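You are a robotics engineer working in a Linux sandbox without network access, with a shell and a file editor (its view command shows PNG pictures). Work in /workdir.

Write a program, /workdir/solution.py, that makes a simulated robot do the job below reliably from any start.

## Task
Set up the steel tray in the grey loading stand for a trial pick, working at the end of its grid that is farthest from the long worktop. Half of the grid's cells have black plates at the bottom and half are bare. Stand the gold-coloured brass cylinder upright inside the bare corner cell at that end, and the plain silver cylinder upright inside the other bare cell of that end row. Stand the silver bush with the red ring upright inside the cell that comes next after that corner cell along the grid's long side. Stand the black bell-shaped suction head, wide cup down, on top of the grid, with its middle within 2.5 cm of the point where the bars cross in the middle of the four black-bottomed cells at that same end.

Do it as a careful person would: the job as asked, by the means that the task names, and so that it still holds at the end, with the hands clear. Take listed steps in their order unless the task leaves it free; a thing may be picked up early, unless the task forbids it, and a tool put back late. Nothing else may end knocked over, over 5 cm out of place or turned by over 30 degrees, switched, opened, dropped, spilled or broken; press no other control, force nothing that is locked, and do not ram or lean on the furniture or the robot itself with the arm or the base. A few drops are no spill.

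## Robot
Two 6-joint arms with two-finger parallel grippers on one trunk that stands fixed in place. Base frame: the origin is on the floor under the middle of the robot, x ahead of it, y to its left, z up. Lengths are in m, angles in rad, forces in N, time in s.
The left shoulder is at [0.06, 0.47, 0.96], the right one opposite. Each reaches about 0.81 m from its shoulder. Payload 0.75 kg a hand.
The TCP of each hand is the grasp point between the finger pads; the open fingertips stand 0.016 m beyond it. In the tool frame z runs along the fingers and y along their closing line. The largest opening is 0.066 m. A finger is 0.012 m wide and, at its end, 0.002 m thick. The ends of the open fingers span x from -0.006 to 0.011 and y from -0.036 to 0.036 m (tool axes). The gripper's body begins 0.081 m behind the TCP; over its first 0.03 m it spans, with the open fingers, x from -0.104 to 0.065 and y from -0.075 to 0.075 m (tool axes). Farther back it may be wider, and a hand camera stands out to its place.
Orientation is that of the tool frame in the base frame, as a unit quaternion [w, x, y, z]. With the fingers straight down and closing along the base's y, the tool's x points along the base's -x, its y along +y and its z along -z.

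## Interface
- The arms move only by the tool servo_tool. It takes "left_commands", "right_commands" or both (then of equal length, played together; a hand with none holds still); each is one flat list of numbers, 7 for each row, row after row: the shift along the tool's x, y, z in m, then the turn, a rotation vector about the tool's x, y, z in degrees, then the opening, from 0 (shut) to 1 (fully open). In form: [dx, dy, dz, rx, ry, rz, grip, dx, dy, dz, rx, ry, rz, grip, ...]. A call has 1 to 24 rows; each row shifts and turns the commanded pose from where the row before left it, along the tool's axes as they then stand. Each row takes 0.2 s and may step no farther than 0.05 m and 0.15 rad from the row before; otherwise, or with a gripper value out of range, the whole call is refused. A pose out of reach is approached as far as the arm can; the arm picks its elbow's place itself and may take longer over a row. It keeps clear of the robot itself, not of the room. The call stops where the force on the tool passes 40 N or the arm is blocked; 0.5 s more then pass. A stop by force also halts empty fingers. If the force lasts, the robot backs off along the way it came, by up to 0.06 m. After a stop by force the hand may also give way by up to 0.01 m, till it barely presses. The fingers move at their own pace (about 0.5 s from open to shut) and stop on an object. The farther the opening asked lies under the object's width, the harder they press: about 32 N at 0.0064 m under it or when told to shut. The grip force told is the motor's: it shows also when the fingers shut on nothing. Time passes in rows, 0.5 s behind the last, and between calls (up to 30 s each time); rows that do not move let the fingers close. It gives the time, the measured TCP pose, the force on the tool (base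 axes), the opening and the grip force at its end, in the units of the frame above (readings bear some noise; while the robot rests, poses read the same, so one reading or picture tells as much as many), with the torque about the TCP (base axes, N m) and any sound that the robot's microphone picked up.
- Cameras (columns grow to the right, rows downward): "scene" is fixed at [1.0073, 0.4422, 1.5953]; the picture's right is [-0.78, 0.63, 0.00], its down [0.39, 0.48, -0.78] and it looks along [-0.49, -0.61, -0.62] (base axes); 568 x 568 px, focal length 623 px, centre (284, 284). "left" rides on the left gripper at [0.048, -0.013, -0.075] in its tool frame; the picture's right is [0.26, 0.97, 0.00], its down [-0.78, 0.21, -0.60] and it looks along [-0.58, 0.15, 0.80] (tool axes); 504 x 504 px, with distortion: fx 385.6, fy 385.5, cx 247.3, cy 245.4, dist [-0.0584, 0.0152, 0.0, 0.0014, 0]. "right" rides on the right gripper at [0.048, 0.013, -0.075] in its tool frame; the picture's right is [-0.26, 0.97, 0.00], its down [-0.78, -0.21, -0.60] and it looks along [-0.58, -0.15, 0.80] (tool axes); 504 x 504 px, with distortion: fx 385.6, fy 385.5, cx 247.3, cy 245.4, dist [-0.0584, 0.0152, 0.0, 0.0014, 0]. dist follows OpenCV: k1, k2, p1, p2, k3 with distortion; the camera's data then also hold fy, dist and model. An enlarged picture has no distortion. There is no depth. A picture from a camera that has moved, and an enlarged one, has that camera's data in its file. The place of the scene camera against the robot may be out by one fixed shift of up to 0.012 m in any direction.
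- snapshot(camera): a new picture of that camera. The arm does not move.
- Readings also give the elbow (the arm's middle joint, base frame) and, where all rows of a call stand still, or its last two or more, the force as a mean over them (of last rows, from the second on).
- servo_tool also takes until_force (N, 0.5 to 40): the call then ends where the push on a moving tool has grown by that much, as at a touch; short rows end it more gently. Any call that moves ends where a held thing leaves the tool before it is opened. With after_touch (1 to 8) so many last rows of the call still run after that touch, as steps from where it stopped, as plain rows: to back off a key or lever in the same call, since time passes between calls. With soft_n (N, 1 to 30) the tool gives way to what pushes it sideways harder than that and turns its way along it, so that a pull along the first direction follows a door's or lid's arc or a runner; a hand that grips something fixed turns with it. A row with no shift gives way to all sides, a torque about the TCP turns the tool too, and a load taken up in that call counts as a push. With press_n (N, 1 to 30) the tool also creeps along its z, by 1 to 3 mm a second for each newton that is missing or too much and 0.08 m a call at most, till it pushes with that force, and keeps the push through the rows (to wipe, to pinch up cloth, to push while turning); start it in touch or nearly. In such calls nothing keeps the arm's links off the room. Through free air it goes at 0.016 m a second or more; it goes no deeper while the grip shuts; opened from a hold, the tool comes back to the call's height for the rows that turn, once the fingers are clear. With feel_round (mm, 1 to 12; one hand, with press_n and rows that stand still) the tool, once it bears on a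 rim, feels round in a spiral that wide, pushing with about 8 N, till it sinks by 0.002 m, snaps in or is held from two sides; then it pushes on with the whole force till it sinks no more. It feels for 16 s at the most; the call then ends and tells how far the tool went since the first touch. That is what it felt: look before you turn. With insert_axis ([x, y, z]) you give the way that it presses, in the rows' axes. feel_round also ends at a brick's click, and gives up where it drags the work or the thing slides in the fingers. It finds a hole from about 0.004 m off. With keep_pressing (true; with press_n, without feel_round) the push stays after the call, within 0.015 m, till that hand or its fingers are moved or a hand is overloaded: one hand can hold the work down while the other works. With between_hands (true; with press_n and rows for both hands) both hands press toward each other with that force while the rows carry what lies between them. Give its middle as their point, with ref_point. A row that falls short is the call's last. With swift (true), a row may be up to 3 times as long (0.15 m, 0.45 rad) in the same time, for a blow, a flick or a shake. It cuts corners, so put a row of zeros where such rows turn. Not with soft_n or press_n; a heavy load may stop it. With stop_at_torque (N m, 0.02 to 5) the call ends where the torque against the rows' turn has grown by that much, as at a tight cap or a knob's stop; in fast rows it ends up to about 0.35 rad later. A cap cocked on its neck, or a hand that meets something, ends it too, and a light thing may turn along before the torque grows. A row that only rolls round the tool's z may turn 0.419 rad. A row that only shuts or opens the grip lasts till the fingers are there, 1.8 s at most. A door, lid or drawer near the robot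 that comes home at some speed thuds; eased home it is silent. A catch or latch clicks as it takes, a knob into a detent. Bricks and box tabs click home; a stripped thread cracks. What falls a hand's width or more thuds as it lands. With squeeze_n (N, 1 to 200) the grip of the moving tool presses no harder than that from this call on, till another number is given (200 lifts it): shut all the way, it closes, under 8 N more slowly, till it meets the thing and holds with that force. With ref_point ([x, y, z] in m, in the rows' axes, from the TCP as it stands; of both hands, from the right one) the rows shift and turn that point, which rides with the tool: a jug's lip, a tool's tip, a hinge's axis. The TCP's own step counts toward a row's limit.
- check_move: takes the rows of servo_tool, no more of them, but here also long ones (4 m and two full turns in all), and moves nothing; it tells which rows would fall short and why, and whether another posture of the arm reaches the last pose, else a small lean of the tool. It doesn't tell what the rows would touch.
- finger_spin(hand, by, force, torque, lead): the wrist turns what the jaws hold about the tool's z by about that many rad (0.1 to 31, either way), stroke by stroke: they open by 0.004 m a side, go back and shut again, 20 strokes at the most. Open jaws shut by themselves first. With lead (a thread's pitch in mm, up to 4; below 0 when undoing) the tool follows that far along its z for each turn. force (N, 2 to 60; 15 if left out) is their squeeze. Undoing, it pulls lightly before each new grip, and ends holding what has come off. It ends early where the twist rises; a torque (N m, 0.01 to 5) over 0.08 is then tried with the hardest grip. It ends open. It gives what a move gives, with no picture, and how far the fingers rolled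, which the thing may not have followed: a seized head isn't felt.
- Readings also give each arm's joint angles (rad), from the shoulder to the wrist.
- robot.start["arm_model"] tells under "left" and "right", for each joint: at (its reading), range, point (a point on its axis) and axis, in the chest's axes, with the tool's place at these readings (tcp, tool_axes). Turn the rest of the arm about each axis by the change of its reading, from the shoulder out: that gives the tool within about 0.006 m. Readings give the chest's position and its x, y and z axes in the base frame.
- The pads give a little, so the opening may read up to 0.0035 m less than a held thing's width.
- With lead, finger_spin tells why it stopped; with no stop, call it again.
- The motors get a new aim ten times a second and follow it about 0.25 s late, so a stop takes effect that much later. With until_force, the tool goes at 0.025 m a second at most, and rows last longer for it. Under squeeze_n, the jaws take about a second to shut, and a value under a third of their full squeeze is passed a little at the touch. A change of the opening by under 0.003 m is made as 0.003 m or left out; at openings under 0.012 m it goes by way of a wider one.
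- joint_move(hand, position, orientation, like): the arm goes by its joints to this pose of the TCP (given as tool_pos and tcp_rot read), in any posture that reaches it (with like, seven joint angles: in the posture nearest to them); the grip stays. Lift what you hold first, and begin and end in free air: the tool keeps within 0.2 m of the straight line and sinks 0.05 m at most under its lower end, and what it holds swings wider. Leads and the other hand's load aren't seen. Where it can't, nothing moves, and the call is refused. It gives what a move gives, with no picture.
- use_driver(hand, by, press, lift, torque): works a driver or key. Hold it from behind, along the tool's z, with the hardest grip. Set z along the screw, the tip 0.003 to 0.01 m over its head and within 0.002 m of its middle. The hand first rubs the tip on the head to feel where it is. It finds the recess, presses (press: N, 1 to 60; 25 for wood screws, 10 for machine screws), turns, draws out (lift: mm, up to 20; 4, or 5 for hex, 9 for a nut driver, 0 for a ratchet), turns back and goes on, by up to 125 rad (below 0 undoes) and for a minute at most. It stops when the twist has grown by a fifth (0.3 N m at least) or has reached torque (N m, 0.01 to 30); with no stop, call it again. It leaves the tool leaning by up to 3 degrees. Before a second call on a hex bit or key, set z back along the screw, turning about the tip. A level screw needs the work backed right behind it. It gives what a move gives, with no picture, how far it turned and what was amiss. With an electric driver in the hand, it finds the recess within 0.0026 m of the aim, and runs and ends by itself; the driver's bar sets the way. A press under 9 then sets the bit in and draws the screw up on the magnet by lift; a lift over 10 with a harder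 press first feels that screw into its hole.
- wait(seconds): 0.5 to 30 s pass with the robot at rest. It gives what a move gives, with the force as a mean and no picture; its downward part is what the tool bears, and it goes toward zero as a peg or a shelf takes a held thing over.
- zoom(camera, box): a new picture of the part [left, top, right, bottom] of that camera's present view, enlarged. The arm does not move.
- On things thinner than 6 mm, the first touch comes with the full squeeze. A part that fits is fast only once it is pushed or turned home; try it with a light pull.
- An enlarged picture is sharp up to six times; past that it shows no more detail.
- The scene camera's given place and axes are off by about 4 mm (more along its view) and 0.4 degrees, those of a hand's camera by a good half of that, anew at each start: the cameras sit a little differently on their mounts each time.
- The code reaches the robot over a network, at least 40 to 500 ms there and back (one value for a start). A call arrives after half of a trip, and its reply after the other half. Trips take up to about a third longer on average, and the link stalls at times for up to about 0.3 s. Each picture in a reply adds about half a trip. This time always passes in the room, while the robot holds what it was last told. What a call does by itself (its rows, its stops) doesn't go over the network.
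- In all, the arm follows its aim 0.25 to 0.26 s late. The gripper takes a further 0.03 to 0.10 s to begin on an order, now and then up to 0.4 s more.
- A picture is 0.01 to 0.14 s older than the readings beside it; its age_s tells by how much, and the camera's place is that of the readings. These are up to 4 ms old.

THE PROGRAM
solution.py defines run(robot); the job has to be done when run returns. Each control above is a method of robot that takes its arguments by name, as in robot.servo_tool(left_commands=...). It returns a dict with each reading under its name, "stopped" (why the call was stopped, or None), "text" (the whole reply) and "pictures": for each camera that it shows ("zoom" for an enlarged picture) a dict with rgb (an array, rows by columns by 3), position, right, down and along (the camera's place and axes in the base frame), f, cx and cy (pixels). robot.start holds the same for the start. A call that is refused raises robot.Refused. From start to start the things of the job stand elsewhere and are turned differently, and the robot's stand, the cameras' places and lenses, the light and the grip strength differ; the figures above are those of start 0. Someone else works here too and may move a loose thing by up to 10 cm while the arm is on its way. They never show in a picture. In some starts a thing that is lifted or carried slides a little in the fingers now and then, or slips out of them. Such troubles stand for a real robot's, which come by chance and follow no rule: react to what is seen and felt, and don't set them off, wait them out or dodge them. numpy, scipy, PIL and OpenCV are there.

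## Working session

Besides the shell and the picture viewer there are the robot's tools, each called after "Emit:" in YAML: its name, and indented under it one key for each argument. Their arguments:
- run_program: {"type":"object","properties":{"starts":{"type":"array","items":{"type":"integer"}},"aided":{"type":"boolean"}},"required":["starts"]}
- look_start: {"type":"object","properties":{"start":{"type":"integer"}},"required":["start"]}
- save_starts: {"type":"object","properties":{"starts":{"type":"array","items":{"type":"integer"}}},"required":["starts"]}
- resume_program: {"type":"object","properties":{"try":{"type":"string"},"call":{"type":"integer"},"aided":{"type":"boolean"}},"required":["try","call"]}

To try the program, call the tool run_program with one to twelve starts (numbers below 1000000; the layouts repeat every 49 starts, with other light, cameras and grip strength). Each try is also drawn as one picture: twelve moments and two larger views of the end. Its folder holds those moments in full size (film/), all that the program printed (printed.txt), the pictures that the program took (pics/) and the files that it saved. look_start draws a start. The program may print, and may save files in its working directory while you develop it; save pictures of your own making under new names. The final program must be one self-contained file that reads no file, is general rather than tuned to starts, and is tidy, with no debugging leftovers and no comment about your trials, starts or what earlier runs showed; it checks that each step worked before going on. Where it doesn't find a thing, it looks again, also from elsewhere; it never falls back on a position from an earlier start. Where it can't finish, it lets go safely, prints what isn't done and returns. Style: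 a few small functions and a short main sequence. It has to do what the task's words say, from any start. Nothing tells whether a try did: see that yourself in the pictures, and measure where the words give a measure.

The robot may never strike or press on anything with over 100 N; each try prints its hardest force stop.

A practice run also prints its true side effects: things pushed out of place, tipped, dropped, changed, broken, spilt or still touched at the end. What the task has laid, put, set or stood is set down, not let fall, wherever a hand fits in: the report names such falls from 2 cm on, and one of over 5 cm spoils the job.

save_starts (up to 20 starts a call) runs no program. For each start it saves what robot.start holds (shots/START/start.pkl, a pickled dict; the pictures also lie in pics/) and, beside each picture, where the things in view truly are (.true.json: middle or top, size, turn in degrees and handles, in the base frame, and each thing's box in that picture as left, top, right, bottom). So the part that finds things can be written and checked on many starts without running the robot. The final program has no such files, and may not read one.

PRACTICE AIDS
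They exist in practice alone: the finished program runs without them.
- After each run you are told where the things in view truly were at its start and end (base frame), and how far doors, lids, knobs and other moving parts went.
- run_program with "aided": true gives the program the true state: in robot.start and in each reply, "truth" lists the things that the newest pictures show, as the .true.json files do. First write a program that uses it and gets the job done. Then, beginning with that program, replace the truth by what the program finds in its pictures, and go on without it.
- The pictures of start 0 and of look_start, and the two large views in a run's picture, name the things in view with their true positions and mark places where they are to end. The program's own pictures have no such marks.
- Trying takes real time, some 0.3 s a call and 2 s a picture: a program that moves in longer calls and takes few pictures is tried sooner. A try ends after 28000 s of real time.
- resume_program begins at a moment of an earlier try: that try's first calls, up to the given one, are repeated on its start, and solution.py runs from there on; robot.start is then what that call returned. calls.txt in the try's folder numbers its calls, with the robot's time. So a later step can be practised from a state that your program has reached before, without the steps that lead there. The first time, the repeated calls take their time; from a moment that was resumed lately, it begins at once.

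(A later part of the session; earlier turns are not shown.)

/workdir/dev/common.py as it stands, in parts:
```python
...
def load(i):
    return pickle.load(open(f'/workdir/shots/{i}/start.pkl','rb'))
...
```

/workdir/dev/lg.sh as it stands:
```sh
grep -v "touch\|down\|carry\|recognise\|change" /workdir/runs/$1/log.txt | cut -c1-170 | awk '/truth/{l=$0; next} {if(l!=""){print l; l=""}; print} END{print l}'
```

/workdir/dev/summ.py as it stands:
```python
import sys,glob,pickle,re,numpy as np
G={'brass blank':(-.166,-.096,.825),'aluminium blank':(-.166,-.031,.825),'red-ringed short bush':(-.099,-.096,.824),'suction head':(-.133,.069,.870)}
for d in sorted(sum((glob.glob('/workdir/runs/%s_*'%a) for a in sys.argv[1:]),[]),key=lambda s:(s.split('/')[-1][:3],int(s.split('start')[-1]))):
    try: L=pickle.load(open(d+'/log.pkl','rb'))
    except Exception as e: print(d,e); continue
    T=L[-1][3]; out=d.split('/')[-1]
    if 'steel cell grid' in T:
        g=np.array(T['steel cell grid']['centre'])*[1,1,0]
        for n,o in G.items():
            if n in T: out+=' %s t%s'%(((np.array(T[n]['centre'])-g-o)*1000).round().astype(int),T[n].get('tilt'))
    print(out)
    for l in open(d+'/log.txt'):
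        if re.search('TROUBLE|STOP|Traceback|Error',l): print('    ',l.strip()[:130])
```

```bash
cd /workdir; python dev/summ.py 021; sh dev/lg.sh 021_start19 | sed -n 1,110p | cut -c1-140
```

```text
021_start19 [ 2 -3  0] t0 [ 2 -2  0] t0 [ 0 -3  0] t0 [ 0 -2  0] t0
     57.3 #36 STOP stopped in row 3 (right hand): the force on the tool passed its limit at 40 N (the readings are from after the stop)
     57.3 #37 TROUBLE stopped in row 3 (right hand): the force on the tool passed its limit at 40 N (the readings are from after the st
021_start27 [2 1 0] t0 [2 2 0] t0 [2 1 0] t0 [ 5 -8  0] t0
     40.3 #20 TROUBLE it is not where it was expected
021_start31 [ 3 -2  0] t0 [ 5 -1  0] t0 [ 6 -1  0] t0 [ 4 -4  0] t0
021_start32 [4 3 0] t0 [3 1 0] t0 [1 0 0] t0 [ 6 -6  0] t0
021_start34 [1 3 0] t0 [3 3 0] t0 [2 3 0] t0 [ 5 -7  0] t0
     314.1 #154 TROUBLE it is not where it was expected
021_start36 [3 2 0] t0 [3 2 0] t0 [3 3 0] t0 [ 5 -5  0] t0
021_start37 [3 0 0] t0 [2 0 0] t0 [ 3 -2  0] t0 [ 3 -4  0] t0
     30.2 #17 TROUBLE it is not where it was expected
021_start38 [3 1 0] t0 [3 2 0] t0 [3 1 0] t0 [ 3 -4  0] t0
   4.2 #5 scene grid [ 0.685 -0.005  0.838] 0.6222
  27.8 #17 fingers [-0.9  0.5  2.1] 0.6845
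  27.8 #17 grid [ -8.9 -11.3  -4.3] [-3.3  1.4  0.5] 0.6674 654
  27.8 #17 plan 0.4967 0.05 22 pick [ 0.31  0.18 -0.94] [-0.81 -0.47 -0.35] to [ 0.52  -0.104  0.795] [ 0. -0.  1.] [ 0.29  0.24 -0.93]
  35.0 #20 sight brass cylinder [ 4.2  3.4 -1.4] [-0.1  0.3 -0. ] 0.6969
  37.1 #22 sight brass cylinder [-1.2  0.7  0.5] [ 0.3 -0.2 -0. ] 0.7575
  39.3 #23 miss [-0.6  0.1 -0.9]
  40.8 #25 sight brass cylinder [ 0.1 -0.3 -0.2] [ 0.8  0.5 -0. ] 0.638
  40.8 #25 held [ 2.1 -0.8  0. ] 0.0347
  57.3 #36    truth brass bla [0.61, -0.189, 0.872] 3
  57.3 #36 STOP stopped in row 3 (right hand): the force on the tool passed its limit at 40 N (the readings are from after the stop); the co
  57.3 #37 SHORT []
  57.3 #37 TROUBLE stopped in row 3 (right hand): the force on the tool passed its limit at 40 N (the readings are from after the stop); the
  63.1 #43    truth brass bla [0.605, -0.191, 0.859] 0
 217.2 #72 grid [-2.2  1.  -0.4] [0.9 0.2 0.6] 0.7335 347
 217.2 #72 plan 0.3486 0.05 22 pick [ 0.32  0.18 -0.93] [-0.81 -0.47 -0.36] to [ 0.52  -0.104  0.795] [ 0. -0.  1.] [ 0.29  0.24 -0.93]
 226.6 #75 sight brass cylinder [-4.2 -2.2 -0.1] [-1.5  1.2  0. ] 0.7297
 228.9 #77 sight brass cylinder [-0.5  1.   1.1] [ 0.1 -0.6  0. ] 0.6968
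 232.9 #80 miss [-0.4 -1.   1.6]
 234.4 #82 sight brass cylinder [-0.9  0.8  0.6] [ 0.6  0.1 -0. ] 0.6558
 234.4 #82 held [ 0.7 -1.1 -2.8] 0.0347
 252.5 #94    truth brass bla [0.533, -0.102, 0.891] 0
 252.5 #96 inhand [-0.4  0.8 -0.6] [ 0.1  0.6 -0. ] 0.748
 252.5 #96 grid [ 3.2 -3.1  2.3] [-0.9  0.2 -0.6] 0.5245 423
 252.5 #96 lean [ 1.4 -1.6 -0. ]
 263.1 #104    truth brass bla [0.534, -0.102, 0.825] 0
 271.7 #115 plan 1.143 0.05 36 pick [ 0.55  0.2  -0.81] [-0.76 -0.28 -0.58] to [ 0.519 -0.039  0.795] [ 0. -0.  1.] [ 0.45  0.38 -0.81]
 281.9 #118 sight silver cylinder [-1.6  5.  -0.6] [-0.   1.1 -0. ] 0.8224
 284.2 #120 sight silver cylinder [-0.4 -0.3  0.7] [ 0.6 -2.4 -0. ] 0.7552
 287.2 #122 miss [-0.8 -0.5 -0.9]
 288.7 #122    truth aluminium [0.707, -0.275, 0.89] 1
 288.7 #124 sight silver cylinder [-1.3  0.6  0.3] [-1.1  1.7 -0. ] 0.7236
 288.7 #124 held [ 1.1 -0.6 -0.3] 0.0341
 303.9 #134    truth aluminium [0.536, -0.036, 0.901] 2
 303.9 #136 inhand [-0.6  0.5 -1. ] [-0.2  0.  -0. ] 0.6438
 303.9 #136 grid [ 2.7 -4.1 -0.7] [1.5 0.4 0.9] 0.5693 358
 303.9 #136 lean [0.9 1.3 0. ]
 313.9 #144    truth aluminium [0.534, -0.035, 0.825] 1
 323.1 #156 plan 0.7045 0.0515 26 pick [ 0.39  0.13 -0.91] [-0.86 -0.31 -0.41] to [ 0.586 -0.104  0.795] [ 0. -0.  1.] [ 0.38  0.22 -0.9 ]
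 332.4 #159 sight red-ringed bush [ -9.1 -12.6  -9.2] [ 0.7 -3.   0. ] 0.6364
 334.8 #161 sight red-ringed bush [-2.1  3.6  0.5] [ 0.2  1.6 -0. ] 0.5995
 337.9 #163 miss [-1.3 -0.1  0. ]
 339.4 #165 sight red-ringed bush [ 0.5  0.3 -0.3] [ 0.4  0.1 -0. ] 0.5819
 339.4 #165 held [ 1.  -0.6  0. ] 0.0251
 349.4 #171    truth red-ringe [0.598, -0.094, 0.888] 1
 349.4 #173 inhand [-0.6  0.4 -0.6] [-0.3  0.7 -0. ] 0.6177
 349.4 #173 grid [-1.7  3.  -0.2] [-0.6  0.1 -0.7] 0.545 290
 349.4 #173 lean [-0.8  1.2  0. ]
 359.5 #181    truth red-ringe [0.6, -0.101, 0.824] 0
 377.2 #195 fingers [ 0.4 -1.2 -2.9] 0.5416
 377.2 #195 grid [-13.4  -7.2  -4.4] [ 1.  -0.7 -4.9] 0.5785 657
 377.2 #195 plan 0.8027 0.049 30 pick [ 0.42 -0.25 -0.87] [-0.76  0.43 -0.49] to [0.552 0.06  0.84 ] [ 0. -0.  1.] [ 0.38 -0.32 -0.87]
 384.6 #198 sight suction head [ 5.8 -6.7 -4.2] [-0.2 -0.3  0. ] 0.6435
 387.1 #200 sight suction head [-0.4 -0.1  0.1] [ 0.3  0.4 -0. ] 0.5158
 389.7 #201 miss [-0.4 -0.1 -0.3]
 391.2 #203 sight suction head [0.1 0.  0.7] [-0.7 -0.   0. ] 0.4777
 391.2 #203 held [ 0.9  0.  -0.8] 0.0554
 400.9 #210    truth suction h [0.57, 0.069, 0.894] 3
 400.9 #212 inhand [-0.6  0.5  0.1] [ 3.1  4.  -0. ] 0.4914
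 400.9 #212 grid [0.2 4.2 5. ] [-0.1  0.  -0. ] 0.5148 330
 400.9 #212 lean [3.  3.3 0. ]
 405.5 #214    truth suction h [0.566, 0.064, 0.87] 1
```

```bash
cd /workdir && sed -n '/#25 held/,/#44 /p' runs/021_start19/log.txt | grep -v recognise | cut -c1-150; python -c "
import pickle,numpy as np
L=pickle.load(open('runs/021_start19/log.pkl','rb'))
for i in range(25,46):
    n,k,r,T=L[i]
    if 'time' in r and 'right_tool_pos' in r: print(i,n[:5],len(k.get('right_commands',[]))//7,r['time'],r['right_tool_pos'],r['right_contact_force'],r['right_gripper_width'],T['brass blank']['centre'],T['brass blank'].get('tilt'),T['red-ringed short bush']['centre'])
"
```

```text
  40.8 #25 held [ 2.1 -0.8  0. ] 0.0347
  49.9 #30    truth brass bla [0.429, -0.254, 0.903] 3
  50.7 #31    truth brass bla [0.429, -0.253, 0.912] 3
  52.1 #32    truth brass bla [0.477, -0.239, 0.912] 1
  52.1 #33 carry [-2.3  1.7  0.6] [ 0.472 -0.243  0.938] -0.003363
  53.4 #33    truth brass bla [0.534, -0.227, 0.91] 1
  53.4 #34 carry [ 1.8  0.2 -1.7] [ 0.525 -0.229  0.937] -0.005075
  54.6 #34    truth brass bla [0.581, -0.216, 0.911] 1
  54.6 #35 carry [ 0.4 -0.3 -1.8] [ 0.572 -0.217  0.938] -0.005823
  56.0 #35    truth brass bla [0.635, -0.202, 0.908] 2
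  56.0 #36 carry [ 1.9 -0.  -4.6] [ 0.625 -0.204  0.938] -0.008623
  57.3 #36    truth brass bla [0.61, -0.189, 0.872] 3
  57.3 #36 STOP stopped in row 3 (right hand): the force on the tool passed its limit at 40 N (the readings are from after the stop); the commanded po
  57.3 #37 SHORT []
  57.3 #37 TROUBLE stopped in row 3 (right hand): the force on the tool passed its limit at 40 N (the readings are from after the stop); the commanded
  59.6 #40 touch [ 0.605 -0.19   0.897] 0.0044
  60.4 #40    truth brass bla [0.611, -0.189, 0.867] 3
  60.4 #41 touch [ 0.605 -0.191  0.892] 0.0034
  61.2 #41    truth brass bla [0.612, -0.189, 0.865] 3
  61.2 #42 touch [ 0.605 -0.19   0.89 ] 0.0057
  63.1 #43    truth brass bla [0.605, -0.191, 0.859] 0
  68.4 #52 change [ 0.611 -0.195  0.86 ] 0.9633
  68.4 #53 change [ 0.432 -0.251  0.89 ] 0.8554
  68.4 #54 change [ 0.387 -0.277  0.89 ] 0.7249
  68.4 #55 change [ 0.561 -0.206  0.86 ] 0.6961
  68.4 #56 change [ 0.651 -0.16   0.86 ] 0.5902
  68.4 #57 change [ 0.481 -0.231  0.89 ] 0.5143
  68.4 #61 change [ 0.611 -0.195  0.86 ] 0.9633
  68.4 #62 change [ 0.432 -0.251  0.89 ] 0.8554
  68.4 #63 change [ 0.387 -0.277  0.89 ] 0.7249
  68.4 #64 change [ 0.561 -0.206  0.86 ] 0.6961
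  68.4 #65 change [ 0.651 -0.16   0.86 ] 0.5902
  68.4 #66 change [ 0.481 -0.231  0.89 ] 0.5143
 217.2 #72 grid [-2.2  1.  -0.4] [0.9 0.2 0.6] 0.7335 347
 217.2 #72 plan 0.3486 0.05 22 pick [ 0.32  0.18 -0.93] [-0.81 -0.47 -0.36] to [ 0.52  -0.104  0.795] [ 0. -0.  1.] [ 0.29  0.24 -0.93]
 226.6 #75 sight brass cylinder [-4.2 -2.2 -0.1] [-1.5  1.2  0. ] 0.7297
 228.9 #77 sight brass cylinder [-0.5  1.   1.1] [ 0.1 -0.6  0. ] 0.6968
 232.9 #80 miss [-0.4 -1.   1.6]
 234.4 #82 sight brass cylinder [-0.9  0.8  0.6] [ 0.6  0.1 -0. ] 0.6558
 234.4 #82 held [ 0.7 -1.1 -2.8] 0.0347
 248.2 #90    truth brass bla [0.598, -0.192, 0.889] 3
 248.9 #91    truth brass bla [0.599, -0.192, 0.901] 3
 250.1 #92    truth brass bla [0.582, -0.163, 0.892] 1
 250.1 #93 carry [ 1.4 -2.  -5.7] [ 0.57  -0.161  0.919] -0.02472
 251.3 #93    truth brass bla [0.56, -0.131, 0.895] 1
 251.3 #94 carry [ 2.5 -0.   1.6] [ 0.546 -0.131  0.914] -0.0231
 252.5 #94    truth brass bla [0.533, -0.102, 0.891] 0
 252.5 #95 carry [-1.  -0.3 -1.8] [ 0.522 -0.101  0.914] -0.02489
 252.5 #96 inhand [-0.4  0.8 -0.6] [ 0.1  0.6 -0. ] 0.748
 252.5 #96 grid [ 3.2 -3.1  2.3] [-0.9  0.2 -0.6] 0.5245 423
 252.5 #96 lean [ 1.4 -1.6 -0. ]
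 255.3 #96    truth brass bla [0.532, -0.098, 0.889] 0
 255.3 #97 down [-0.2  1.3 64.1] 0.053 -0.01442
 256.5 #97    truth brass bla [0.532, -0.098, 0.874] 1
 256.5 #98 down [-0.3  1.1 49.9] 0.041 -0.005438
 257.6 #98    truth brass bla [0.534, -0.097, 0.866] 3
 257.6 #99 down [ 0.9  2.5 41.8] 0.029 0.007484
 259.0 #99    truth brass bla [0.533, -0.099, 0.842] 3
 259.0 #100 down [-0.1  0.9 17.2] 0.017 0.007718
 260.0 #100    truth brass bla [0.534, -0.101, 0.829] 3
 260.0 #101 down [ 0.6 -0.3  4.6] 0.005 0.007346
 260.8 #101    truth brass bla [0.534, -0.101, 0.826] 3
 260.8 #102 touch [ 0.523 -0.102  0.85 ] 0.008046
 261.6 #103 touch [ 0.524 -0.101  0.849] 0.01175
 262.3 #104 touch [ 0.524 -0.101  0.849] 0.01545
 263.1 #104    truth brass bla [0.534, -0.102, 0.825] 0
 271.7 #115 plan 1.143 0.05 36 pick [ 0.55  0.2  -0.81] [-0.76 -0.28 -0.58] to [ 0.519 -0.039  0.795] [ 0. -0.  1.] [ 0.45  0.38 -0.81]
 281.9 #118 sight silver cylinder [-1.6  5.  -0.6] [-0.   1.1 -0. ] 0.8224
 284.2 #120 sight silver cylinder [-0.4 -0.3  0.7] [ 0.6 -2.4 -0. ] 0.7552
 287.2 #122 miss [-0.8 -0.5 -0.9]
 288.7 #122    truth aluminium [0.707, -0.275, 0.89] 1
 288.7 #124 sight silver cylinder [-1.3  0.6  0.3] [-1.1  1.7 -0. ] 0.7236
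 288.7 #124 held [ 1.1 -0.6 -0.3] 0.0341
 294.0 #127    truth aluminium [0.706, -0.274, 0.922] 1
 295.6 #128    truth aluminium [0.659, -0.269, 0.892] 2
 295.6 #129 carry [  1.4  -0.4 -16.9] [ 0.647 -0.27   0.937] -0.01737
 296.9 #129    truth aluminium [0.611, -0.261, 0.913] 2
 296.9 #130 carry [ 1.  -0.1  4.7] [ 0.599 -0.262  0.937] -0.01271
 298.3 #130    truth aluminium [0.565, -0.245, 0.911] 2
 298.3 #131 carry [ 0.8 -1.4  1.9] [ 0.553 -0.244  0.937] -0.01085
 299.8 #131    truth aluminium [0.556, -0.195, 0.921] 2
 299.8 #132 carry [-2.9 -0.1 11.8] [ 0.545 -0.195  0.937] 0.007763
 301.2 #132    truth aluminium [0.551, -0.142, 0.903] 2
 301.2 #133 carry [-0.2 -1.2  0.2] [ 0.537 -0.14   0.931] 0.007951
 302.6 #133    truth aluminium [0.545, -0.092, 0.904] 2
 302.6 #134 carry [ 1.1 -1.1  1.6] [ 0.529 -0.091  0.931] 0.009539
 303.9 #134    truth aluminium [0.536, -0.036, 0.901] 2
 303.9 #135 carry [ 0.4  1.4 -1.2] [ 0.52  -0.037  0.931] 0.008308
 303.9 #136 inhand [-0.6  0.5 -1. ] [-0.2  0.  -0. ] 0.6438
 303.9 #136 grid [ 2.7 -4.1 -0.7] [1.5 0.4 0.9] 0.5693 358
 303.9 #136 lean [0.9 1.3 0. ]
 306.3 #136    truth aluminium [0.536, -0.031, 0.895] 2
 306.3 #137 down [ 2.   2.1 71.7] 0.065 0.014
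 307.5 #137    truth aluminium [0.536, -0.032, 0.877] 2
 307.5 #138 down [ 1.6  1.9 53.6] 0.053 0.01462
 308.5 #138    truth aluminium [0.534, -0.034, 0.863] 2
 308.5 #139 down [-0.2 -0.1 40.2] 0.041 0.01384
 309.6 #139    truth aluminium [0.535, -0.034, 0.852] 2
 309.6 #140 down [ 0.3  0.4 28.4] 0.029 0.01326
 310.6 #140    truth aluminium [0.535, -0.035, 0.84] 2
 310.6 #141 down [ 0.1  0.2 17. ] 0.017 0.01327
 311.6 #141    truth aluminium [0.535, -0.035, 0.829] 2
 311.6 #142 down [0.2 0.6 5.6] 0.005 0.01389
 312.4 #142    truth aluminium [0.536, -0.035, 0.826] 2
 312.4 #143 touch [ 0.52  -0.036  0.853] 0.01459
 313.2 #144 touch [ 0.521 -0.036  0.853] 0.01849
 313.9 #144    truth aluminium [0.534, -0.035, 0.825] 1
 323.1 #156 plan 0.7045 0.0515 26 pick [ 0.39  0.13 -0.91] [-0.86 -0.31 -0.41] to [ 0.586 -0.104  0.795] [ 0. -0.  1.] [ 0.38  0.22 -0.9 ]
 332.4 #159 sight red-ringed bush [ -9.1 -12.6  -9.2] [ 0.7 -3.   0. ] 0.6364
 334.8 #161 sight red-ringed bush [-2.1  3.6  0.5] [ 0.2  1.6 -0. ] 0.5995
 337.9 #163 miss [-1.3 -0.1  0. ]
 339.4 #165 sight red-ringed bush [ 0.5  0.3 -0.3] [ 0.4  0.1 -0. ] 0.5819
 339.4 #165 held [ 1.  -0.6  0. ] 0.0251
 343.8 #167    truth red-ringe [0.503, -0.284, 0.909] 2
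 345.2 #168    truth red-ringe [0.53, -0.239, 0.92] 2
 345.2 #169 carry [ 2.  -1.  11.6] [ 0.521 -0.246  0.939] 0.007608
 346.6 #169    truth red-ringe [0.552, -0.188, 0.911] 2
 346.6 #170 carry [0.2 0.1 1.5] [ 0.545 -0.196  0.939] 0.009115
 348.0 #170    truth red-ringe [0.575, -0.143, 0.895] 2
 348.0 #171 carry [0.8 0.1 0.6] [ 0.566 -0.151  0.924] 0.009723
 349.4 #171    truth red-ringe [0.598, -0.094, 0.888] 1
 349.4 #172 carry [-0.5  0.8 -0.4] [ 0.588 -0.102  0.919] 0.009331
 349.4 #173 inhand [-0.6  0.4 -0.6] [-0.3  0.7 -0. ] 0.6177
 349.4 #173 grid [-1.7  3.  -0.2] [-0.6  0.1 -0.7] 0.545 290
 349.4 #173 lean [-0.8  1.2  0. ]
 352.2 #173    truth red-ringe [0.6, -0.095, 0.88] 2
 352.2 #174 down [ 0.2  4.3 58.4] 0.053 0.01378
 353.4 #174    truth red-ringe [0.602, -0.1, 0.863] 2
 353.4 #175 down [ 1.3 -0.6 41.6] 0.041 0.01436
 354.4 #175    truth red-ringe [0.602, -0.101, 0.851] 2
 354.4 #176 down [ 1.6 -0.9 28.9] 0.029 0.01425
 355.3 #176    truth red-ringe [0.601, -0.101, 0.839] 2
 355.3 #177 down [ 0.7 -1.  17. ] 0.017 0.01423
 356.3 #177    truth red-ringe [0.602, -0.1, 0.827] 2
 356.3 #178 down [1.1 0.9 5.5] 0.005 0.01472
 357.1 #178    truth red-ringe [0.602, -0.099, 0.824] 2
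 357.1 #179 touch [ 0.588 -0.102  0.855] 0.01552
 357.9 #180 touch [ 0.589 -0.101  0.855] 0.01912
 358.7 #181 touch [ 0.59  -0.1    0.854] 0.02272
 359.5 #181    truth red-ringe [0.6, -0.101, 0.824] 0
 377.2 #195 fingers [ 0.4 -1.2 -2.9] 0.5416
 377.2 #195 grid [-13.4  -7.2  -4.4] [ 1.  -0.7 -4.9] 0.5785 657
 377.2 #195 plan 0.8027 0.049 30 pick [ 0.42 -0.25 -0.87] [-0.76  0.43 -0.49] to [0.552 0.06  0.84 ] [ 0. -0.  1.] [ 0.38 -0.32 -0.87]
 384.6 #198 sight suction head [ 5.8 -6.7 -4.2] [-0.2 -0.3  0. ] 0.6435
 387.1 #200 sight suction head [-0.4 -0.1  0.1] [ 0.3  0.4 -0. ] 0.5158
 389.7 #201 miss [-0.4 -0.1 -0.3]
 391.2 #203 sight suction head [0.1 0.  0.7] [-0.7 -0.   0. ] 0.4777
 391.2 #203 held [ 0.9  0.  -0.8] 0.0554
 393.8 #204    truth suction h [0.491, 0.28, 0.906] 2
 394.6 #205    truth suction h [0.492, 0.279, 0.914] 2
 395.8 #206    truth suction h [0.513, 0.243, 0.915] 4
 395.8 #207 carry [-0.6  1.9  1.3] [0.5   0.232 0.936] -0.002677
 396.9 #207    truth suction h [0.539, 0.204, 0.914] 4
 396.9 #208 carry [2.3 0.8 0.6] [0.523 0.194 0.935] -0.002086
 398.3 #208    truth suction h [0.561, 0.161, 0.914] 4
 398.3 #209 carry [-0.9 -0.5 -0.1] [0.548 0.151 0.935] -0.002177
 399.5 #209    truth suction h [0.568, 0.117, 0.894] 4
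 399.5 #210 carry [ 0.5 -0.9  0.3] [0.554 0.108 0.915] -0.001886
 400.9 #210    truth suction h [0.57, 0.069, 0.894] 3
 400.9 #211 carry [1.8 0.9 0.3] [0.554 0.058 0.915] -0.001586
 400.9 #212 inhand [-0.6  0.5  0.1] [ 3.1  4.  -0. ] 0.4914
 400.9 #212 grid [0.2 4.2 5. ] [-0.1  0.  -0. ] 0.5148 330
 400.9 #212 lean [3.  3.3 0. ]
 403.4 #212    truth suction h [0.568, 0.068, 0.899] 1
 404.3 #213    truth suction h [0.568, 0.062, 0.89] 0
 404.3 #214 down [ 1.4 -1.5 22.1] 0.017 0.004396
 405.5 #214    truth suction h [0.566, 0.064, 0.87] 1
 405.5 #215 down [-1.1  0.2  2.4] 0.005 0.001737
 406.3 #216 touch [0.554 0.057 0.897] 0.005637
 407.1 #217 touch [0.555 0.056 0.897] 0.009537
 414.9 #230 change [0.509 0.274 0.89 ] 0.9869
 414.9 #231 change [0.459 0.279 0.89 ] 0.9407
 414.9 #232 change [0.49  0.054 0.825] 0.9405
 414.9 #233 change [0.54  0.059 0.87 ] 0.9394
 414.9 #234 change [0.545 0.054 0.825] 0.8342
 414.9 #235 change [0.59 0.06 0.87] 0.8299
 414.9 #236 change [0.559 0.269 0.89 ] 0.7621
 414.9 #237 change [0.595 0.07  0.825] 0.6983
30 servo 4 49.9 [0.4326, -0.2442, 0.9331] [2.0, 1.5, -13.9] 0.0347 [0.429, -0.254, 0.903] 3 [0.506, -0.284, 0.889]
31 servo 1 50.7 [0.4327, -0.2441, 0.9417] [2.3, 1.2, -15.0] 0.0347 [0.429, -0.253, 0.912] 3 [0.506, -0.284, 0.889]
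32 servo 4 52.1 [0.4785, -0.2297, 0.9425] [-13.9, -7.8, -5.0] 0.0347 [0.477, -0.239, 0.912] 1 [0.506, -0.284, 0.889]
33 servo 4 53.4 [0.5353, -0.218, 0.94] [-17.2, -8.8, -6.9] 0.0347 [0.534, -0.227, 0.91] 1 [0.506, -0.284, 0.889]
34 servo 3 54.6 [0.5818, -0.2065, 0.9401] [-19.2, -10.1, -7.1] 0.0347 [0.581, -0.216, 0.911] 1 [0.506, -0.284, 0.889]
35 servo 4 56.0 [0.6355, -0.1932, 0.9373] [-27.2, -14.3, -9.3] 0.0347 [0.635, -0.202, 0.908] 2 [0.506, -0.284, 0.889]
36 servo 3 57.3 [0.6126, -0.1799, 0.9006] [-23.2, -13.3, -7.4] 0.0347 [0.61, -0.189, 0.872] 3 [0.506, -0.284, 0.889]
37 servo 0 58.1 [0.6128, -0.1799, 0.9009] [-23.1, -12.4, -7.6] 0.0347 [0.611, -0.189, 0.872] 3 [0.506, -0.284, 0.889]
38 servo 1 58.9 [0.6129, -0.1798, 0.901] [-22.2, -11.7, -7.1] 0.0347 [0.611, -0.189, 0.872] 3 [0.506, -0.284, 0.889]
39 servo 1 59.6 [0.6141, -0.1792, 0.901] [6.7, 4.2, 1.1] 0.0347 [0.612, -0.189, 0.872] 3 [0.506, -0.284, 0.889]
40 servo 1 60.4 [0.6135, -0.1794, 0.896] [6.9, 4.5, 0.3] 0.0347 [0.611, -0.189, 0.867] 3 [0.506, -0.284, 0.889]
41 servo 1 61.2 [0.614, -0.179, 0.8943] [3.8, 3.1, 1.4] 0.0347 [0.612, -0.189, 0.865] 3 [0.506, -0.284, 0.889]
42 servo 1 62.0 [0.6129, -0.1796, 0.8933] [-16.1, -9.1, -5.1] 0.0347 [0.611, -0.19, 0.865] 3 [0.506, -0.284, 0.889]
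43 servo 1 63.1 [0.6145, -0.1794, 0.8984] [-5.1, -2.5, 0.2] 0.0436 [0.605, -0.191, 0.859] 0 [0.506, -0.284, 0.889]
44 servo 9 65.5 [0.6149, -0.1788, 0.997] [-19.3, -10.9, -5.6] 0.0436 [0.605, -0.191, 0.859] 0 [0.506, -0.284, 0.889]
45 servo 11 68.4 [0.2828, -0.412, 1.0755] [7.2, 4.0, 5.9] 0.0656 [0.605, -0.191, 0.859] 0 [0.506, -0.284, 0.889]
```

```bash
cd /workdir && cat > dev/c1.py <<'E'
import sys,glob,pickle,re,numpy as np
from scipy.spatial.transform import Rotation
rows=[]
for d in sorted(sum((glob.glob('/workdir/runs/%s_*'%a) for a in sys.argv[1:]),[])):
    L=pickle.load(open(d+'/log.pkl','rb'))
    prev=None
    for l in open(d+'/log.txt'):
        m=re.match(r'\s*\S+ #(\d+) carry \[(.*?)\] \[(.*?)\] (\S+)',l)
        if not m: continue
        i=int(m.group(1))-1; err=np.array(m.group(2).split(),float); lag=float(m.group(4))
        n,k,r,T=L[i]; side='left' if 'left_commands' in k else 'right'
        j=i-1
        while side+'_tool_pos' not in L[j][2]: j-=1
        h=j-1
        while side+'_tool_pos' not in L[h][2]: h-=1
        r0=L[j][2]; r00=L[h][2]
        p,p0=np.array(r[side+'_tool_pos']),np.array(r0[side+'_tool_pos'])
        sh=np.array([.06,.47*(1 if side=='left' else -1),0]); o=(p-sh)*[1,1,0]; dist=np.linalg.norm(o); o/=dist
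        q=lambda r:r[side+'_joint angles'][1]
        rows.append((err[2],(p-p0)@o*1000,(q(r)-q(r0))*1000,(q(r0)-q(r00))*1000,lag*1000,dist,np.linalg.norm(r[side+'_contact_force']),d[-2:],i))
rows.sort()
for r in rows[:14]+rows[-8:]: print('err %5.1f radial %5.0f dq %5.0f prev dq %5.0f lag %5.1f dist %.2f F %4.1f %s %d'%r)
print(len(rows),np.percentile([r[0] for r in rows],[5,25,50,75,95]),np.percentile([r[6] for r in rows],[50,90,99]))
E
python dev/c1.py 021 018
```

```text
err -25.9 radial    -2 dq    -5 prev dq     0 lag -27.5 dist 0.63 F 37.7 25 110
err -21.2 radial    -4 dq   -13 prev dq    11 lag -32.2 dist 0.62 F 30.7 32 72
err -20.1 radial   -41 dq  -173 prev dq     6 lag -25.4 dist 0.60 F 28.2 31 71
err -19.4 radial   -46 dq  -192 prev dq     2 lag -29.9 dist 0.59 F 25.3 38 74
err -18.6 radial   -39 dq  -129 prev dq     4 lag -25.8 dist 0.63 F 26.8 34 80
err -18.1 radial   -56 dq  -653 prev dq    82 lag -18.1 dist 0.57 F 19.1 24 323
err -16.9 radial   -42 dq  -165 prev dq    -2 lag -17.4 dist 0.63 F 21.4 19 128
err -12.5 radial    19 dq    68 prev dq   103 lag -16.5 dist 0.52 F 18.4 32 35
err -12.3 radial    21 dq   110 prev dq    75 lag -16.3 dist 0.57 F 20.2 32 37
err -12.2 radial    20 dq   -16 prev dq   -11 lag -16.2 dist 0.61 F 23.6 24 180
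err -11.6 radial    27 dq   109 prev dq    94 lag -15.6 dist 0.57 F 21.4 38 37
err -11.5 radial    27 dq    86 prev dq   126 lag -15.5 dist 0.50 F 17.5 38 34
err -11.3 radial    26 dq    94 prev dq    50 lag -15.3 dist 0.54 F 21.5 38 36
err -10.6 radial    42 dq  -297 prev dq    -3 lag -14.6 dist 0.51 F 16.8 24 362
err   7.2 radial    36 dq    82 prev dq   -12 lag   3.2 dist 0.48 F 18.3 24 219
err   7.8 radial    34 dq    81 prev dq    -6 lag   3.8 dist 0.53 F 20.6 24 244
err  10.8 radial   -27 dq   368 prev dq  -132 lag  -1.0 dist 0.46 F 18.1 24 326
err  11.4 radial   -53 dq  -346 prev dq   -10 lag -21.3 dist 0.57 F 26.5 25 147
err  11.5 radial    39 dq    94 prev dq     2 lag   7.5 dist 0.57 F 19.7 32 113
err  11.6 radial    43 dq   106 prev dq   -17 lag   7.6 dist 0.53 F 16.4 19 168
err  11.8 radial    16 dq    17 prev dq  -108 lag   7.8 dist 0.57 F 17.3 19 131
err  12.5 radial     5 dq    -2 prev dq     0 lag  -6.5 dist 0.57 F 20.4 24 142
243 [-11.23  -1.7   -0.2    0.95   5.28] [20.35116704 28.8014225  34.08719028]
```

```bash
cd /workdir && cat > dev/c2.py <<'E'
import sys,glob,pickle,re,numpy as np
rows=[]
for d in sorted(sum((glob.glob('/workdir/runs/%s_*'%a) for a in sys.argv[1:]),[])):
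    L=pickle.load(open(d+'/log.pkl','rb'))
    for i,(n,k,r,T) in enumerate(L):
        if n!='servo_tool': continue
        side='left' if 'left_commands' in k else 'right'
        q=r[side+'_joint angles']
        rows.append((q[3],np.linalg.norm(r[side+'_contact_force']),r[side+'_gripper_width'],d[-11:],i,bool(r['stopped']),r[side+'_tool_pos']))
a=np.array([r[:2] for r in rows])
for lo in np.arange(0.0,1.3,.1):
    m=(a[:,0]>=lo)&(a[:,0]<lo+.1)
    if m.any(): print('q3 %.1f n %4d'%(lo,m.sum()),np.percentile(a[m,1],[50,90,99,100]).round(1))
for r in sorted(rows,key=lambda r:-r[1])[:16]: print(r)
print([r for r in rows if r[5]])
E
python dev/c2.py 021 018 014 012
```

```text
q3 0.1 n    1 [5.6 5.6 5.6 5.6]
q3 0.2 n   25 [ 7.  13.4 16.6 17. ]
q3 0.3 n    3 [22.2 22.7 22.8 22.9]
q3 0.4 n    6 [30.  33.6 34.7 34.8]
q3 0.5 n    7 [31.8 35.5 36.6 36.8]
q3 0.6 n   62 [25.2 34.2 36.9 37.3]
q3 0.7 n  354 [12.8 32.3 35.  36.5]
q3 0.8 n  595 [ 9.6 26.1 33.9 37.7]
q3 0.9 n  364 [ 9.1 26.2 34.1 35.2]
q3 1.0 n  295 [ 9.4 27.1 30.2 32.5]
q3 1.1 n  382 [10.8 25.3 27.  30.2]
q3 1.2 n  226 [10.2 24.  26.6 27. ]
(0.846, np.float64(37.675588913778114), 0.034, '018_start25', 110, False, [0.6271, -0.1985, 0.9103])
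(0.607, np.float64(37.320905669610966), 0.0332, '014_start19', 75, False, [0.7322, -0.2289, 0.9224])
(0.595, np.float64(36.75445551222328), 0.0653, '014_start20', 156, False, [0.5684, 0.051, 0.9467])
(0.7, np.float64(36.567882082505136), 0.0342, '014_start18', 34, False, [0.5344, -0.048, 0.9158])
(0.705, np.float64(36.549829000967975), 0.0343, '/012_start3', 36, False, [0.583, -0.0874, 0.9071])
(0.606, np.float64(35.996388707757895), 0.0643, '021_start19', 219, False, [0.5677, 0.0601, 0.9435])
(0.836, np.float64(35.66202462003525), 0.0343, '/012_start6', 39, False, [0.5307, -0.0428, 0.8985])
(0.749, np.float64(35.52407634267216), 0.0554, '014_start20', 147, False, [0.5666, 0.0583, 0.9192])
(0.693, np.float64(35.44940055910678), 0.0553, '021_start19', 212, False, [0.5694, 0.0649, 0.926])
(0.721, np.float64(35.288241667728364), 0.0338, '014_start11', 103, False, [0.5312, -0.0281, 0.9351])
(0.677, np.float64(35.208663706536775), 0.0248, '014_start11', 139, False, [0.5988, -0.0926, 0.9382])
(0.922, np.float64(35.18479785361854), 0.0341, '/012_start1', 59, False, [0.6665, -0.2509, 0.905])
(0.822, np.float64(35.12420817612833), 0.0343, '/012_start5', 41, False, [0.5322, -0.0548, 0.9102])
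(0.946, np.float64(35.06935984588256), 0.0341, '/012_start5', 73, False, [0.6272, -0.1531, 0.9186])
(0.719, np.float64(35.034411654828745), 0.0342, '/012_start8', 35, False, [0.5898, -0.0952, 0.8965])
(0.738, np.float64(35.00899884315459), 0.034, '014_start18', 74, False, [0.5327, 0.0157, 0.92])
[(1.943, np.float64(2.090454496036687), 0.0, '012_start11', 103, True, [0.4595, -0.2599, 0.9375]), (1.855, np.float64(2.360084744241189), 0.0, '012_start11', 120, True, [0.4803, -0.255, 0.9396]), (1.833, np.float64(4.2059481689626175), 0.0, '012_start11', 135, True, [0.4859, -0.253, 0.9387]), (1.911, np.float64(4.196427051671457), 0.0, '014_start11', 26, True, [0.3442, -0.1538, 0.945]), (2.251, np.float64(5.630275304103699), 0.0, '014_start16', 26, True, [0.311, -0.252, 0.948]), (1.513, np.float64(1.8788294228055937), 0.0, '014_start17', 66, True, [0.5703, -0.2146, 0.9489]), (1.522, np.float64(10.804628637764466), 0.0, '014_start17', 130, True, [0.5685, 0.2051, 0.9439]), (1.546, np.float64(3.1968734726291563), 0.0, '018_start24', 67, True, [0.4212, -0.1256, 0.9285]), (1.204, np.float64(3.358571124749333), 0.0, '018_start24', 143, True, [0.5879, -0.2574, 0.9476]), (0.834, np.float64(27.746891717812286), 0.0347, '021_start19', 36, True, [0.6126, -0.1799, 0.9006])]
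```

```bash
cd /workdir && for s in 19 27 31 32 34 36 37 38; do echo "== $s"; awk '/recognise/{k=$4; v=$(NF-1)*$NF; printf "%s:%.2f ", substr(k,1,3), v; next} /change/{printf "CH "; next} /plan/{printf "\n"} END{print ""}' runs/021_start$s/log.txt | cut -c1-330; done
```

```text
== 19
bra:0.79 sil:0.72 sil:0.24 sil:0.33 sil:0.22 red:0.41 suc:0.50 
sil:0.70 red:0.39 red:0.40 suc:0.50 bra:0.00 bra:0.00 bra:0.00 bra:0.00 bra:0.00 CH bra:0.77 bra:0.59 bra:0.44 bra:0.47 bra:0.76 bra:0.58 bra:0.51 bra:0.56 CH bra:0.00 bra:0.00 bra:0.00 bra:0.00 bra:0.00 bra:0.00 bra:0.00 bra:0.00 CH bra:0.00 bra:0.00 bra:0.00 bra:0.00 bra:0.00 bra:0.00 bra:0.00 bra:0.00 CH bra:0.64 bra:0.47 bra
sil:0.67 red:0.00 red:0.00 red:0.00 red:0.00 red:0.00 suc:0.48 bra:0.80 sil:0.71 red:0.50 suc:0.48 
red:0.46 suc:0.49 bra:0.79 sil:0.74 red:0.51 suc:0.49 
suc:0.49 bra:0.80 sil:0.78 red:0.46 suc:0.47 
bra:0.81 sil:0.79 red:0.44 red:0.00 red:0.00 red:0.00 red:0.00 CH red:0.00 red:0.00 red:0.00 red:0.00 red:0.00 red:0.00 red:0.00 red:0.00 CH red:0.00 red:0.00 red:0.00 red:0.00 red:0.00 red:0.00 red:0.00 red:0.00 CH red:0.00 red:0.00 red:0.00 red:0.00 red:0.00 red:0.00 red:0.00 red:0.00 CH red:0.00 red:0.00 red:0.00 red:0.00 red
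== 27
bra:0.85 sil:0.24 sil:0.68 sil:0.27 sil:0.20 red:0.47 suc:0.56 
bra:0.00 bra:0.88 sil:0.65 red:0.48 suc:0.56 
sil:0.62 red:0.52 suc:0.55 bra:0.84 sil:0.64 red:0.48 suc:0.56 
red:0.47 suc:0.55 bra:0.82 sil:0.85 red:0.48 suc:0.56 
suc:0.54 bra:0.81 sil:0.84 red:0.55 suc:0.55 
bra:0.80 sil:0.73 red:0.52 suc:0.62 
== 31
bra:0.86 sil:0.66 sil:0.27 sil:0.29 red:0.46 suc:0.57 
sil:0.68 red:0.48 suc:0.56 bra:0.87 sil:0.68 red:0.49 suc:0.57 
red:0.47 suc:0.57 bra:0.85 sil:0.83 red:0.49 suc:0.56 
suc:0.57 bra:0.84 sil:0.81 red:0.55 suc:0.57 
bra:0.84 sil:0.81 red:0.54 suc:0.53 
== 32
bra:0.82 sil:0.71 sil:0.16 red:0.54 suc:0.61 
sil:0.68 red:0.55 suc:0.60 bra:0.86 sil:0.68 red:0.55 suc:0.61 
red:0.52 suc:0.61 bra:0.82 sil:0.87 red:0.54 suc:0.62 
suc:0.62 bra:0.81 sil:0.87 red:0.55 suc:0.60 
bra:0.81 sil:0.77 red:0.55 suc:0.62 
== 34
bra:0.86 sil:0.71 red:0.44 suc:0.57 
sil:0.72 red:0.44 red:0.43 suc:0.57 bra:0.81 sil:0.72 red:0.44 red:0.44 CH red:0.00 red:0.00 red:0.00 red:0.00 red:0.00 red:0.00 red:0.00 red:0.00 CH red:0.00 red:0.00 red:0.00 red:0.00 red:0.00 red:0.00 red:0.00 red:0.00 CH red:0.00 red:0.00 red:0.00 red:0.00 red:0.00 red:0.00 red:0.00 red:0.00 CH red:0.00 red:0.00 red:0.00 red
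red:0.49 suc:0.57 bra:0.80 sil:0.78 red:0.50 suc:0.56 
suc:0.56 bra:0.79 sil:0.77 red:0.48 suc:0.56 
bra:0.81 sil:0.78 red:0.48 suc:0.16 suc:0.58 
bra:0.83 sil:0.68 red:0.46 suc:0.64 
== 36
bra:0.82 sil:0.65 red:0.52 suc:0.54 
sil:0.66 red:0.51 suc:0.55 bra:0.83 sil:0.67 red:0.52 suc:0.53 
red:0.44 red:0.44 suc:0.54 bra:0.85 sil:0.88 red:0.52 suc:0.53 
suc:0.54 bra:0.85 sil:0.85 red:0.63 suc:0.53 
bra:0.87 sil:0.85 red:0.54 suc:0.61 
== 37
bra:0.80 sil:0.77 red:0.42 suc:0.51 
bra:0.00 bra:0.84 sil:0.76 red:0.42 red:0.42 CH red:0.00 red:0.00 red:0.00 red:0.00 red:0.00 red:0.00 red:0.00 red:0.00 CH red:0.00 red:0.00 red:0.00 red:0.00 red:0.00 red:0.00 red:0.00 red:0.00 CH red:0.00 red:0.00 red:0.00 red:0.03 red:0.00 red:0.05 red:0.00 red:0.03 CH red:0.00 red:0.00 red:0.00 red:0.00 red:0.00 red:0.00 red
sil:0.77 red:0.50 suc:0.51 bra:0.81 sil:0.76 red:0.53 suc:0.49 
red:0.52 suc:0.51 bra:0.84 sil:0.81 red:0.52 suc:0.48 
suc:0.51 bra:0.82 sil:0.79 red:0.49 suc:0.45 
bra:0.83 sil:0.80 red:0.51 suc:0.57 
== 38
bra:0.83 sil:0.74 sil:0.27 red:0.45 suc:0.56 
sil:0.75 red:0.41 red:0.43 suc:0.50 bra:0.84 sil:0.74 red:0.46 suc:0.54 
red:0.45 suc:0.55 bra:0.82 sil:0.78 red:0.44 red:0.44 CH red:0.00 red:0.00 red:0.00 red:0.00 red:0.00 red:0.00 red:0.00 red:0.00 CH red:0.00 red:0.00 red:0.00 red:0.00 red:0.00 red:0.00 red:0.00 red:0.00 CH red:0.00 red:0.00 red:0.00 red:0.00 red:0.00 red:0.00 red:0.00 red:0.00 CH red:0.00 red:0.00 red:0.00 red:0.00 red:0.00 red
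suc:0.55 bra:0.82 sil:0.78 red:0.50 suc:0.55 
bra:0.82 sil:0.74 red:0.47 suc:0.58 
```

```bash
cd /workdir && cat dev/common.py dev/p2.py dev/d1.py | head -150; ls /tmp/*.pkl
```

```text
import pickle, json, glob, numpy as np, cv2
def load(i):
    return pickle.load(open(f'/workdir/shots/{i}/start.pkl','rb'))
def truth(i):
    T={}
    for c in ('scene','left','right'):
        for t in json.load(open(f'/workdir/shots/{i}/pics/000_{c}.true.json'))['things']:
            T.setdefault(t['name'],dict(t,boxes={}))['boxes'][c]=t.get('box')
    return T
def sheet(ims,cols,path,labels=None):
    h=max(i.shape[0] for i in ims); w=max(i.shape[1] for i in ims)
    rows=(len(ims)+cols-1)//cols
    S=np.zeros((rows*h,cols*w,3),np.uint8)
    for k,im in enumerate(ims):
        im=np.ascontiguousarray(im).copy()
        if im.ndim==2: im=np.dstack([im]*3)
        if labels is not None: cv2.putText(im,str(labels[k]),(3,16),cv2.FONT_HERSHEY_SIMPLEX,0.55,(255,0,0),2)
        r,c=divmod(k,cols); S[r*h:r*h+im.shape[0],c*w:c*w+im.shape[1]]=im
    cv2.imwrite(path,S[...,::-1])
def proj(c,P):
    d=np.asarray(P,float)-c['position']; z=d@c['along']
    x=(d@c['right'])/z; y=(d@c['down'])/z
    if c.get('dist') is not None:
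        k1,k2,p1,p2,k3=c['dist']; r2=x*x+y*y; g=1+k1*r2+k2*r2*r2
        x,y=x*g+2*p1*x*y+p2*(r2+2*x*x), y*g+p1*(r2+2*y*y)+2*p2*x*y
    return np.stack([c['cx']+c['f']*x,c['cy']+c.get('fy',c['f'])*y],-1)
def rect(c,x0,x1,y0,y1,z,res):
    X,Y=np.meshgrid(np.arange(x0,x1,res),np.arange(y0,y1,res))
    uv=proj(c,np.stack([X,Y,np.full_like(X,z)],-1)).astype(np.float32)-0.5
    return cv2.remap(c['rgb'],uv[...,0],uv[...,1],cv2.INTER_CUBIC)
from p1 import *
from d1 import D
import os
def fallen():
    if os.path.exists('/tmp/fallen%s.pkl'%sys.argv[1]): return pickle.load(open('/tmp/fallen%s.pkl'%sys.argv[1],'rb'))
    out=[]; rng=np.random.default_rng(0)
    for r in D[int(sys.argv[1])::2]:
        if not r['truth'] or (r['truth']['tilt']<3 and r['truth']['centre'][2]>0.88): continue
        grid=Pose(*r['grid']); Z=View(r['zoom'],upright(r['shift'])@camera_pose(r['zoom']))
        g=[x for x in r['all'] if x['name']=='steel cell grid'][0]
        c=np.array(r['truth']['centre'])
        m=c+level(grid.p-g['centre'])+Z.camera.R@[*rng.uniform(-.015,.015,2),rng.uniform(-.015,.015)]
        s=recognise_fallen(Z,PARTS[r['part']],m)
        out.append((r['start'],r['part'],r['truth']['tilt'],c,s.sure,s.pose.axis,s.pose(MIDDLE)-level(grid.p-g['centre'])-c))
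    pickle.dump(out,open('/tmp/fallen%s.pkl'%sys.argv[1],'wb')); return out
for i,k,tilt,c,sure,axis,e in fallen():
    hands,sc=setup(i); p=PARTS[k]; h=hands[p.side]
    for q in PARTS[:k]: sc.poses[q]=sc.goal(q)
    sc.poses[p]=posed(c,axis); out='%d %d t%d/%d %.2f %s'%(i,k,tilt,np.degrees(np.arccos(axis[2])),sure,(e*1000).round().astype(int)); t0=time.time()
    for n in range(4):
        try: pl=plan_move(h,h,sc,p)
        except Trouble: out+=' | NONE'; break
        goal=np.linalg.norm(pl.target.p-sc.goal(p).p)<.01
        out+=' | r%.2f g%d h%d c%.1f %s > %s %s'%(h.distance(pl.start.p),np.degrees(pl.angle),pl.grip.height*1000,pl.cost,desc(h,pl.pick_axes,pl.start.p),desc(h,pl.place_axes,pl.target.p),'GOAL' if goal else ('stand' if pl.target.axis[2]>.9 else 'lie')+str((pl.target.p-sc.grid.p)[:2].round(2)))
        sc.poses[p]=pl.target
        if goal: break
    print(out,round(time.time()-t0))
from common import *
D=[]
for d in sorted(glob.glob('/workdir/runs/015_*')):
    for r in pickle.load(open(d+'/drops.pkl','rb')): r['start']=int(d.split('start')[-1]); D.append(r)
if __name__=='__main__':
    S=[r for r in D if r['truth'] and r['truth']['tilt']>3]
    sheet([cv2.resize(r['zoom']['rgb'],(250,250),interpolation=cv2.INTER_AREA) for r in S],7,'/workdir/view/a.png',['%d t%d'%(r['start'],r['truth']['tilt']) for r in S])
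    print(len(D),len(S))
/tmp/fallen0.pkl
/tmp/fallen1.pkl
```

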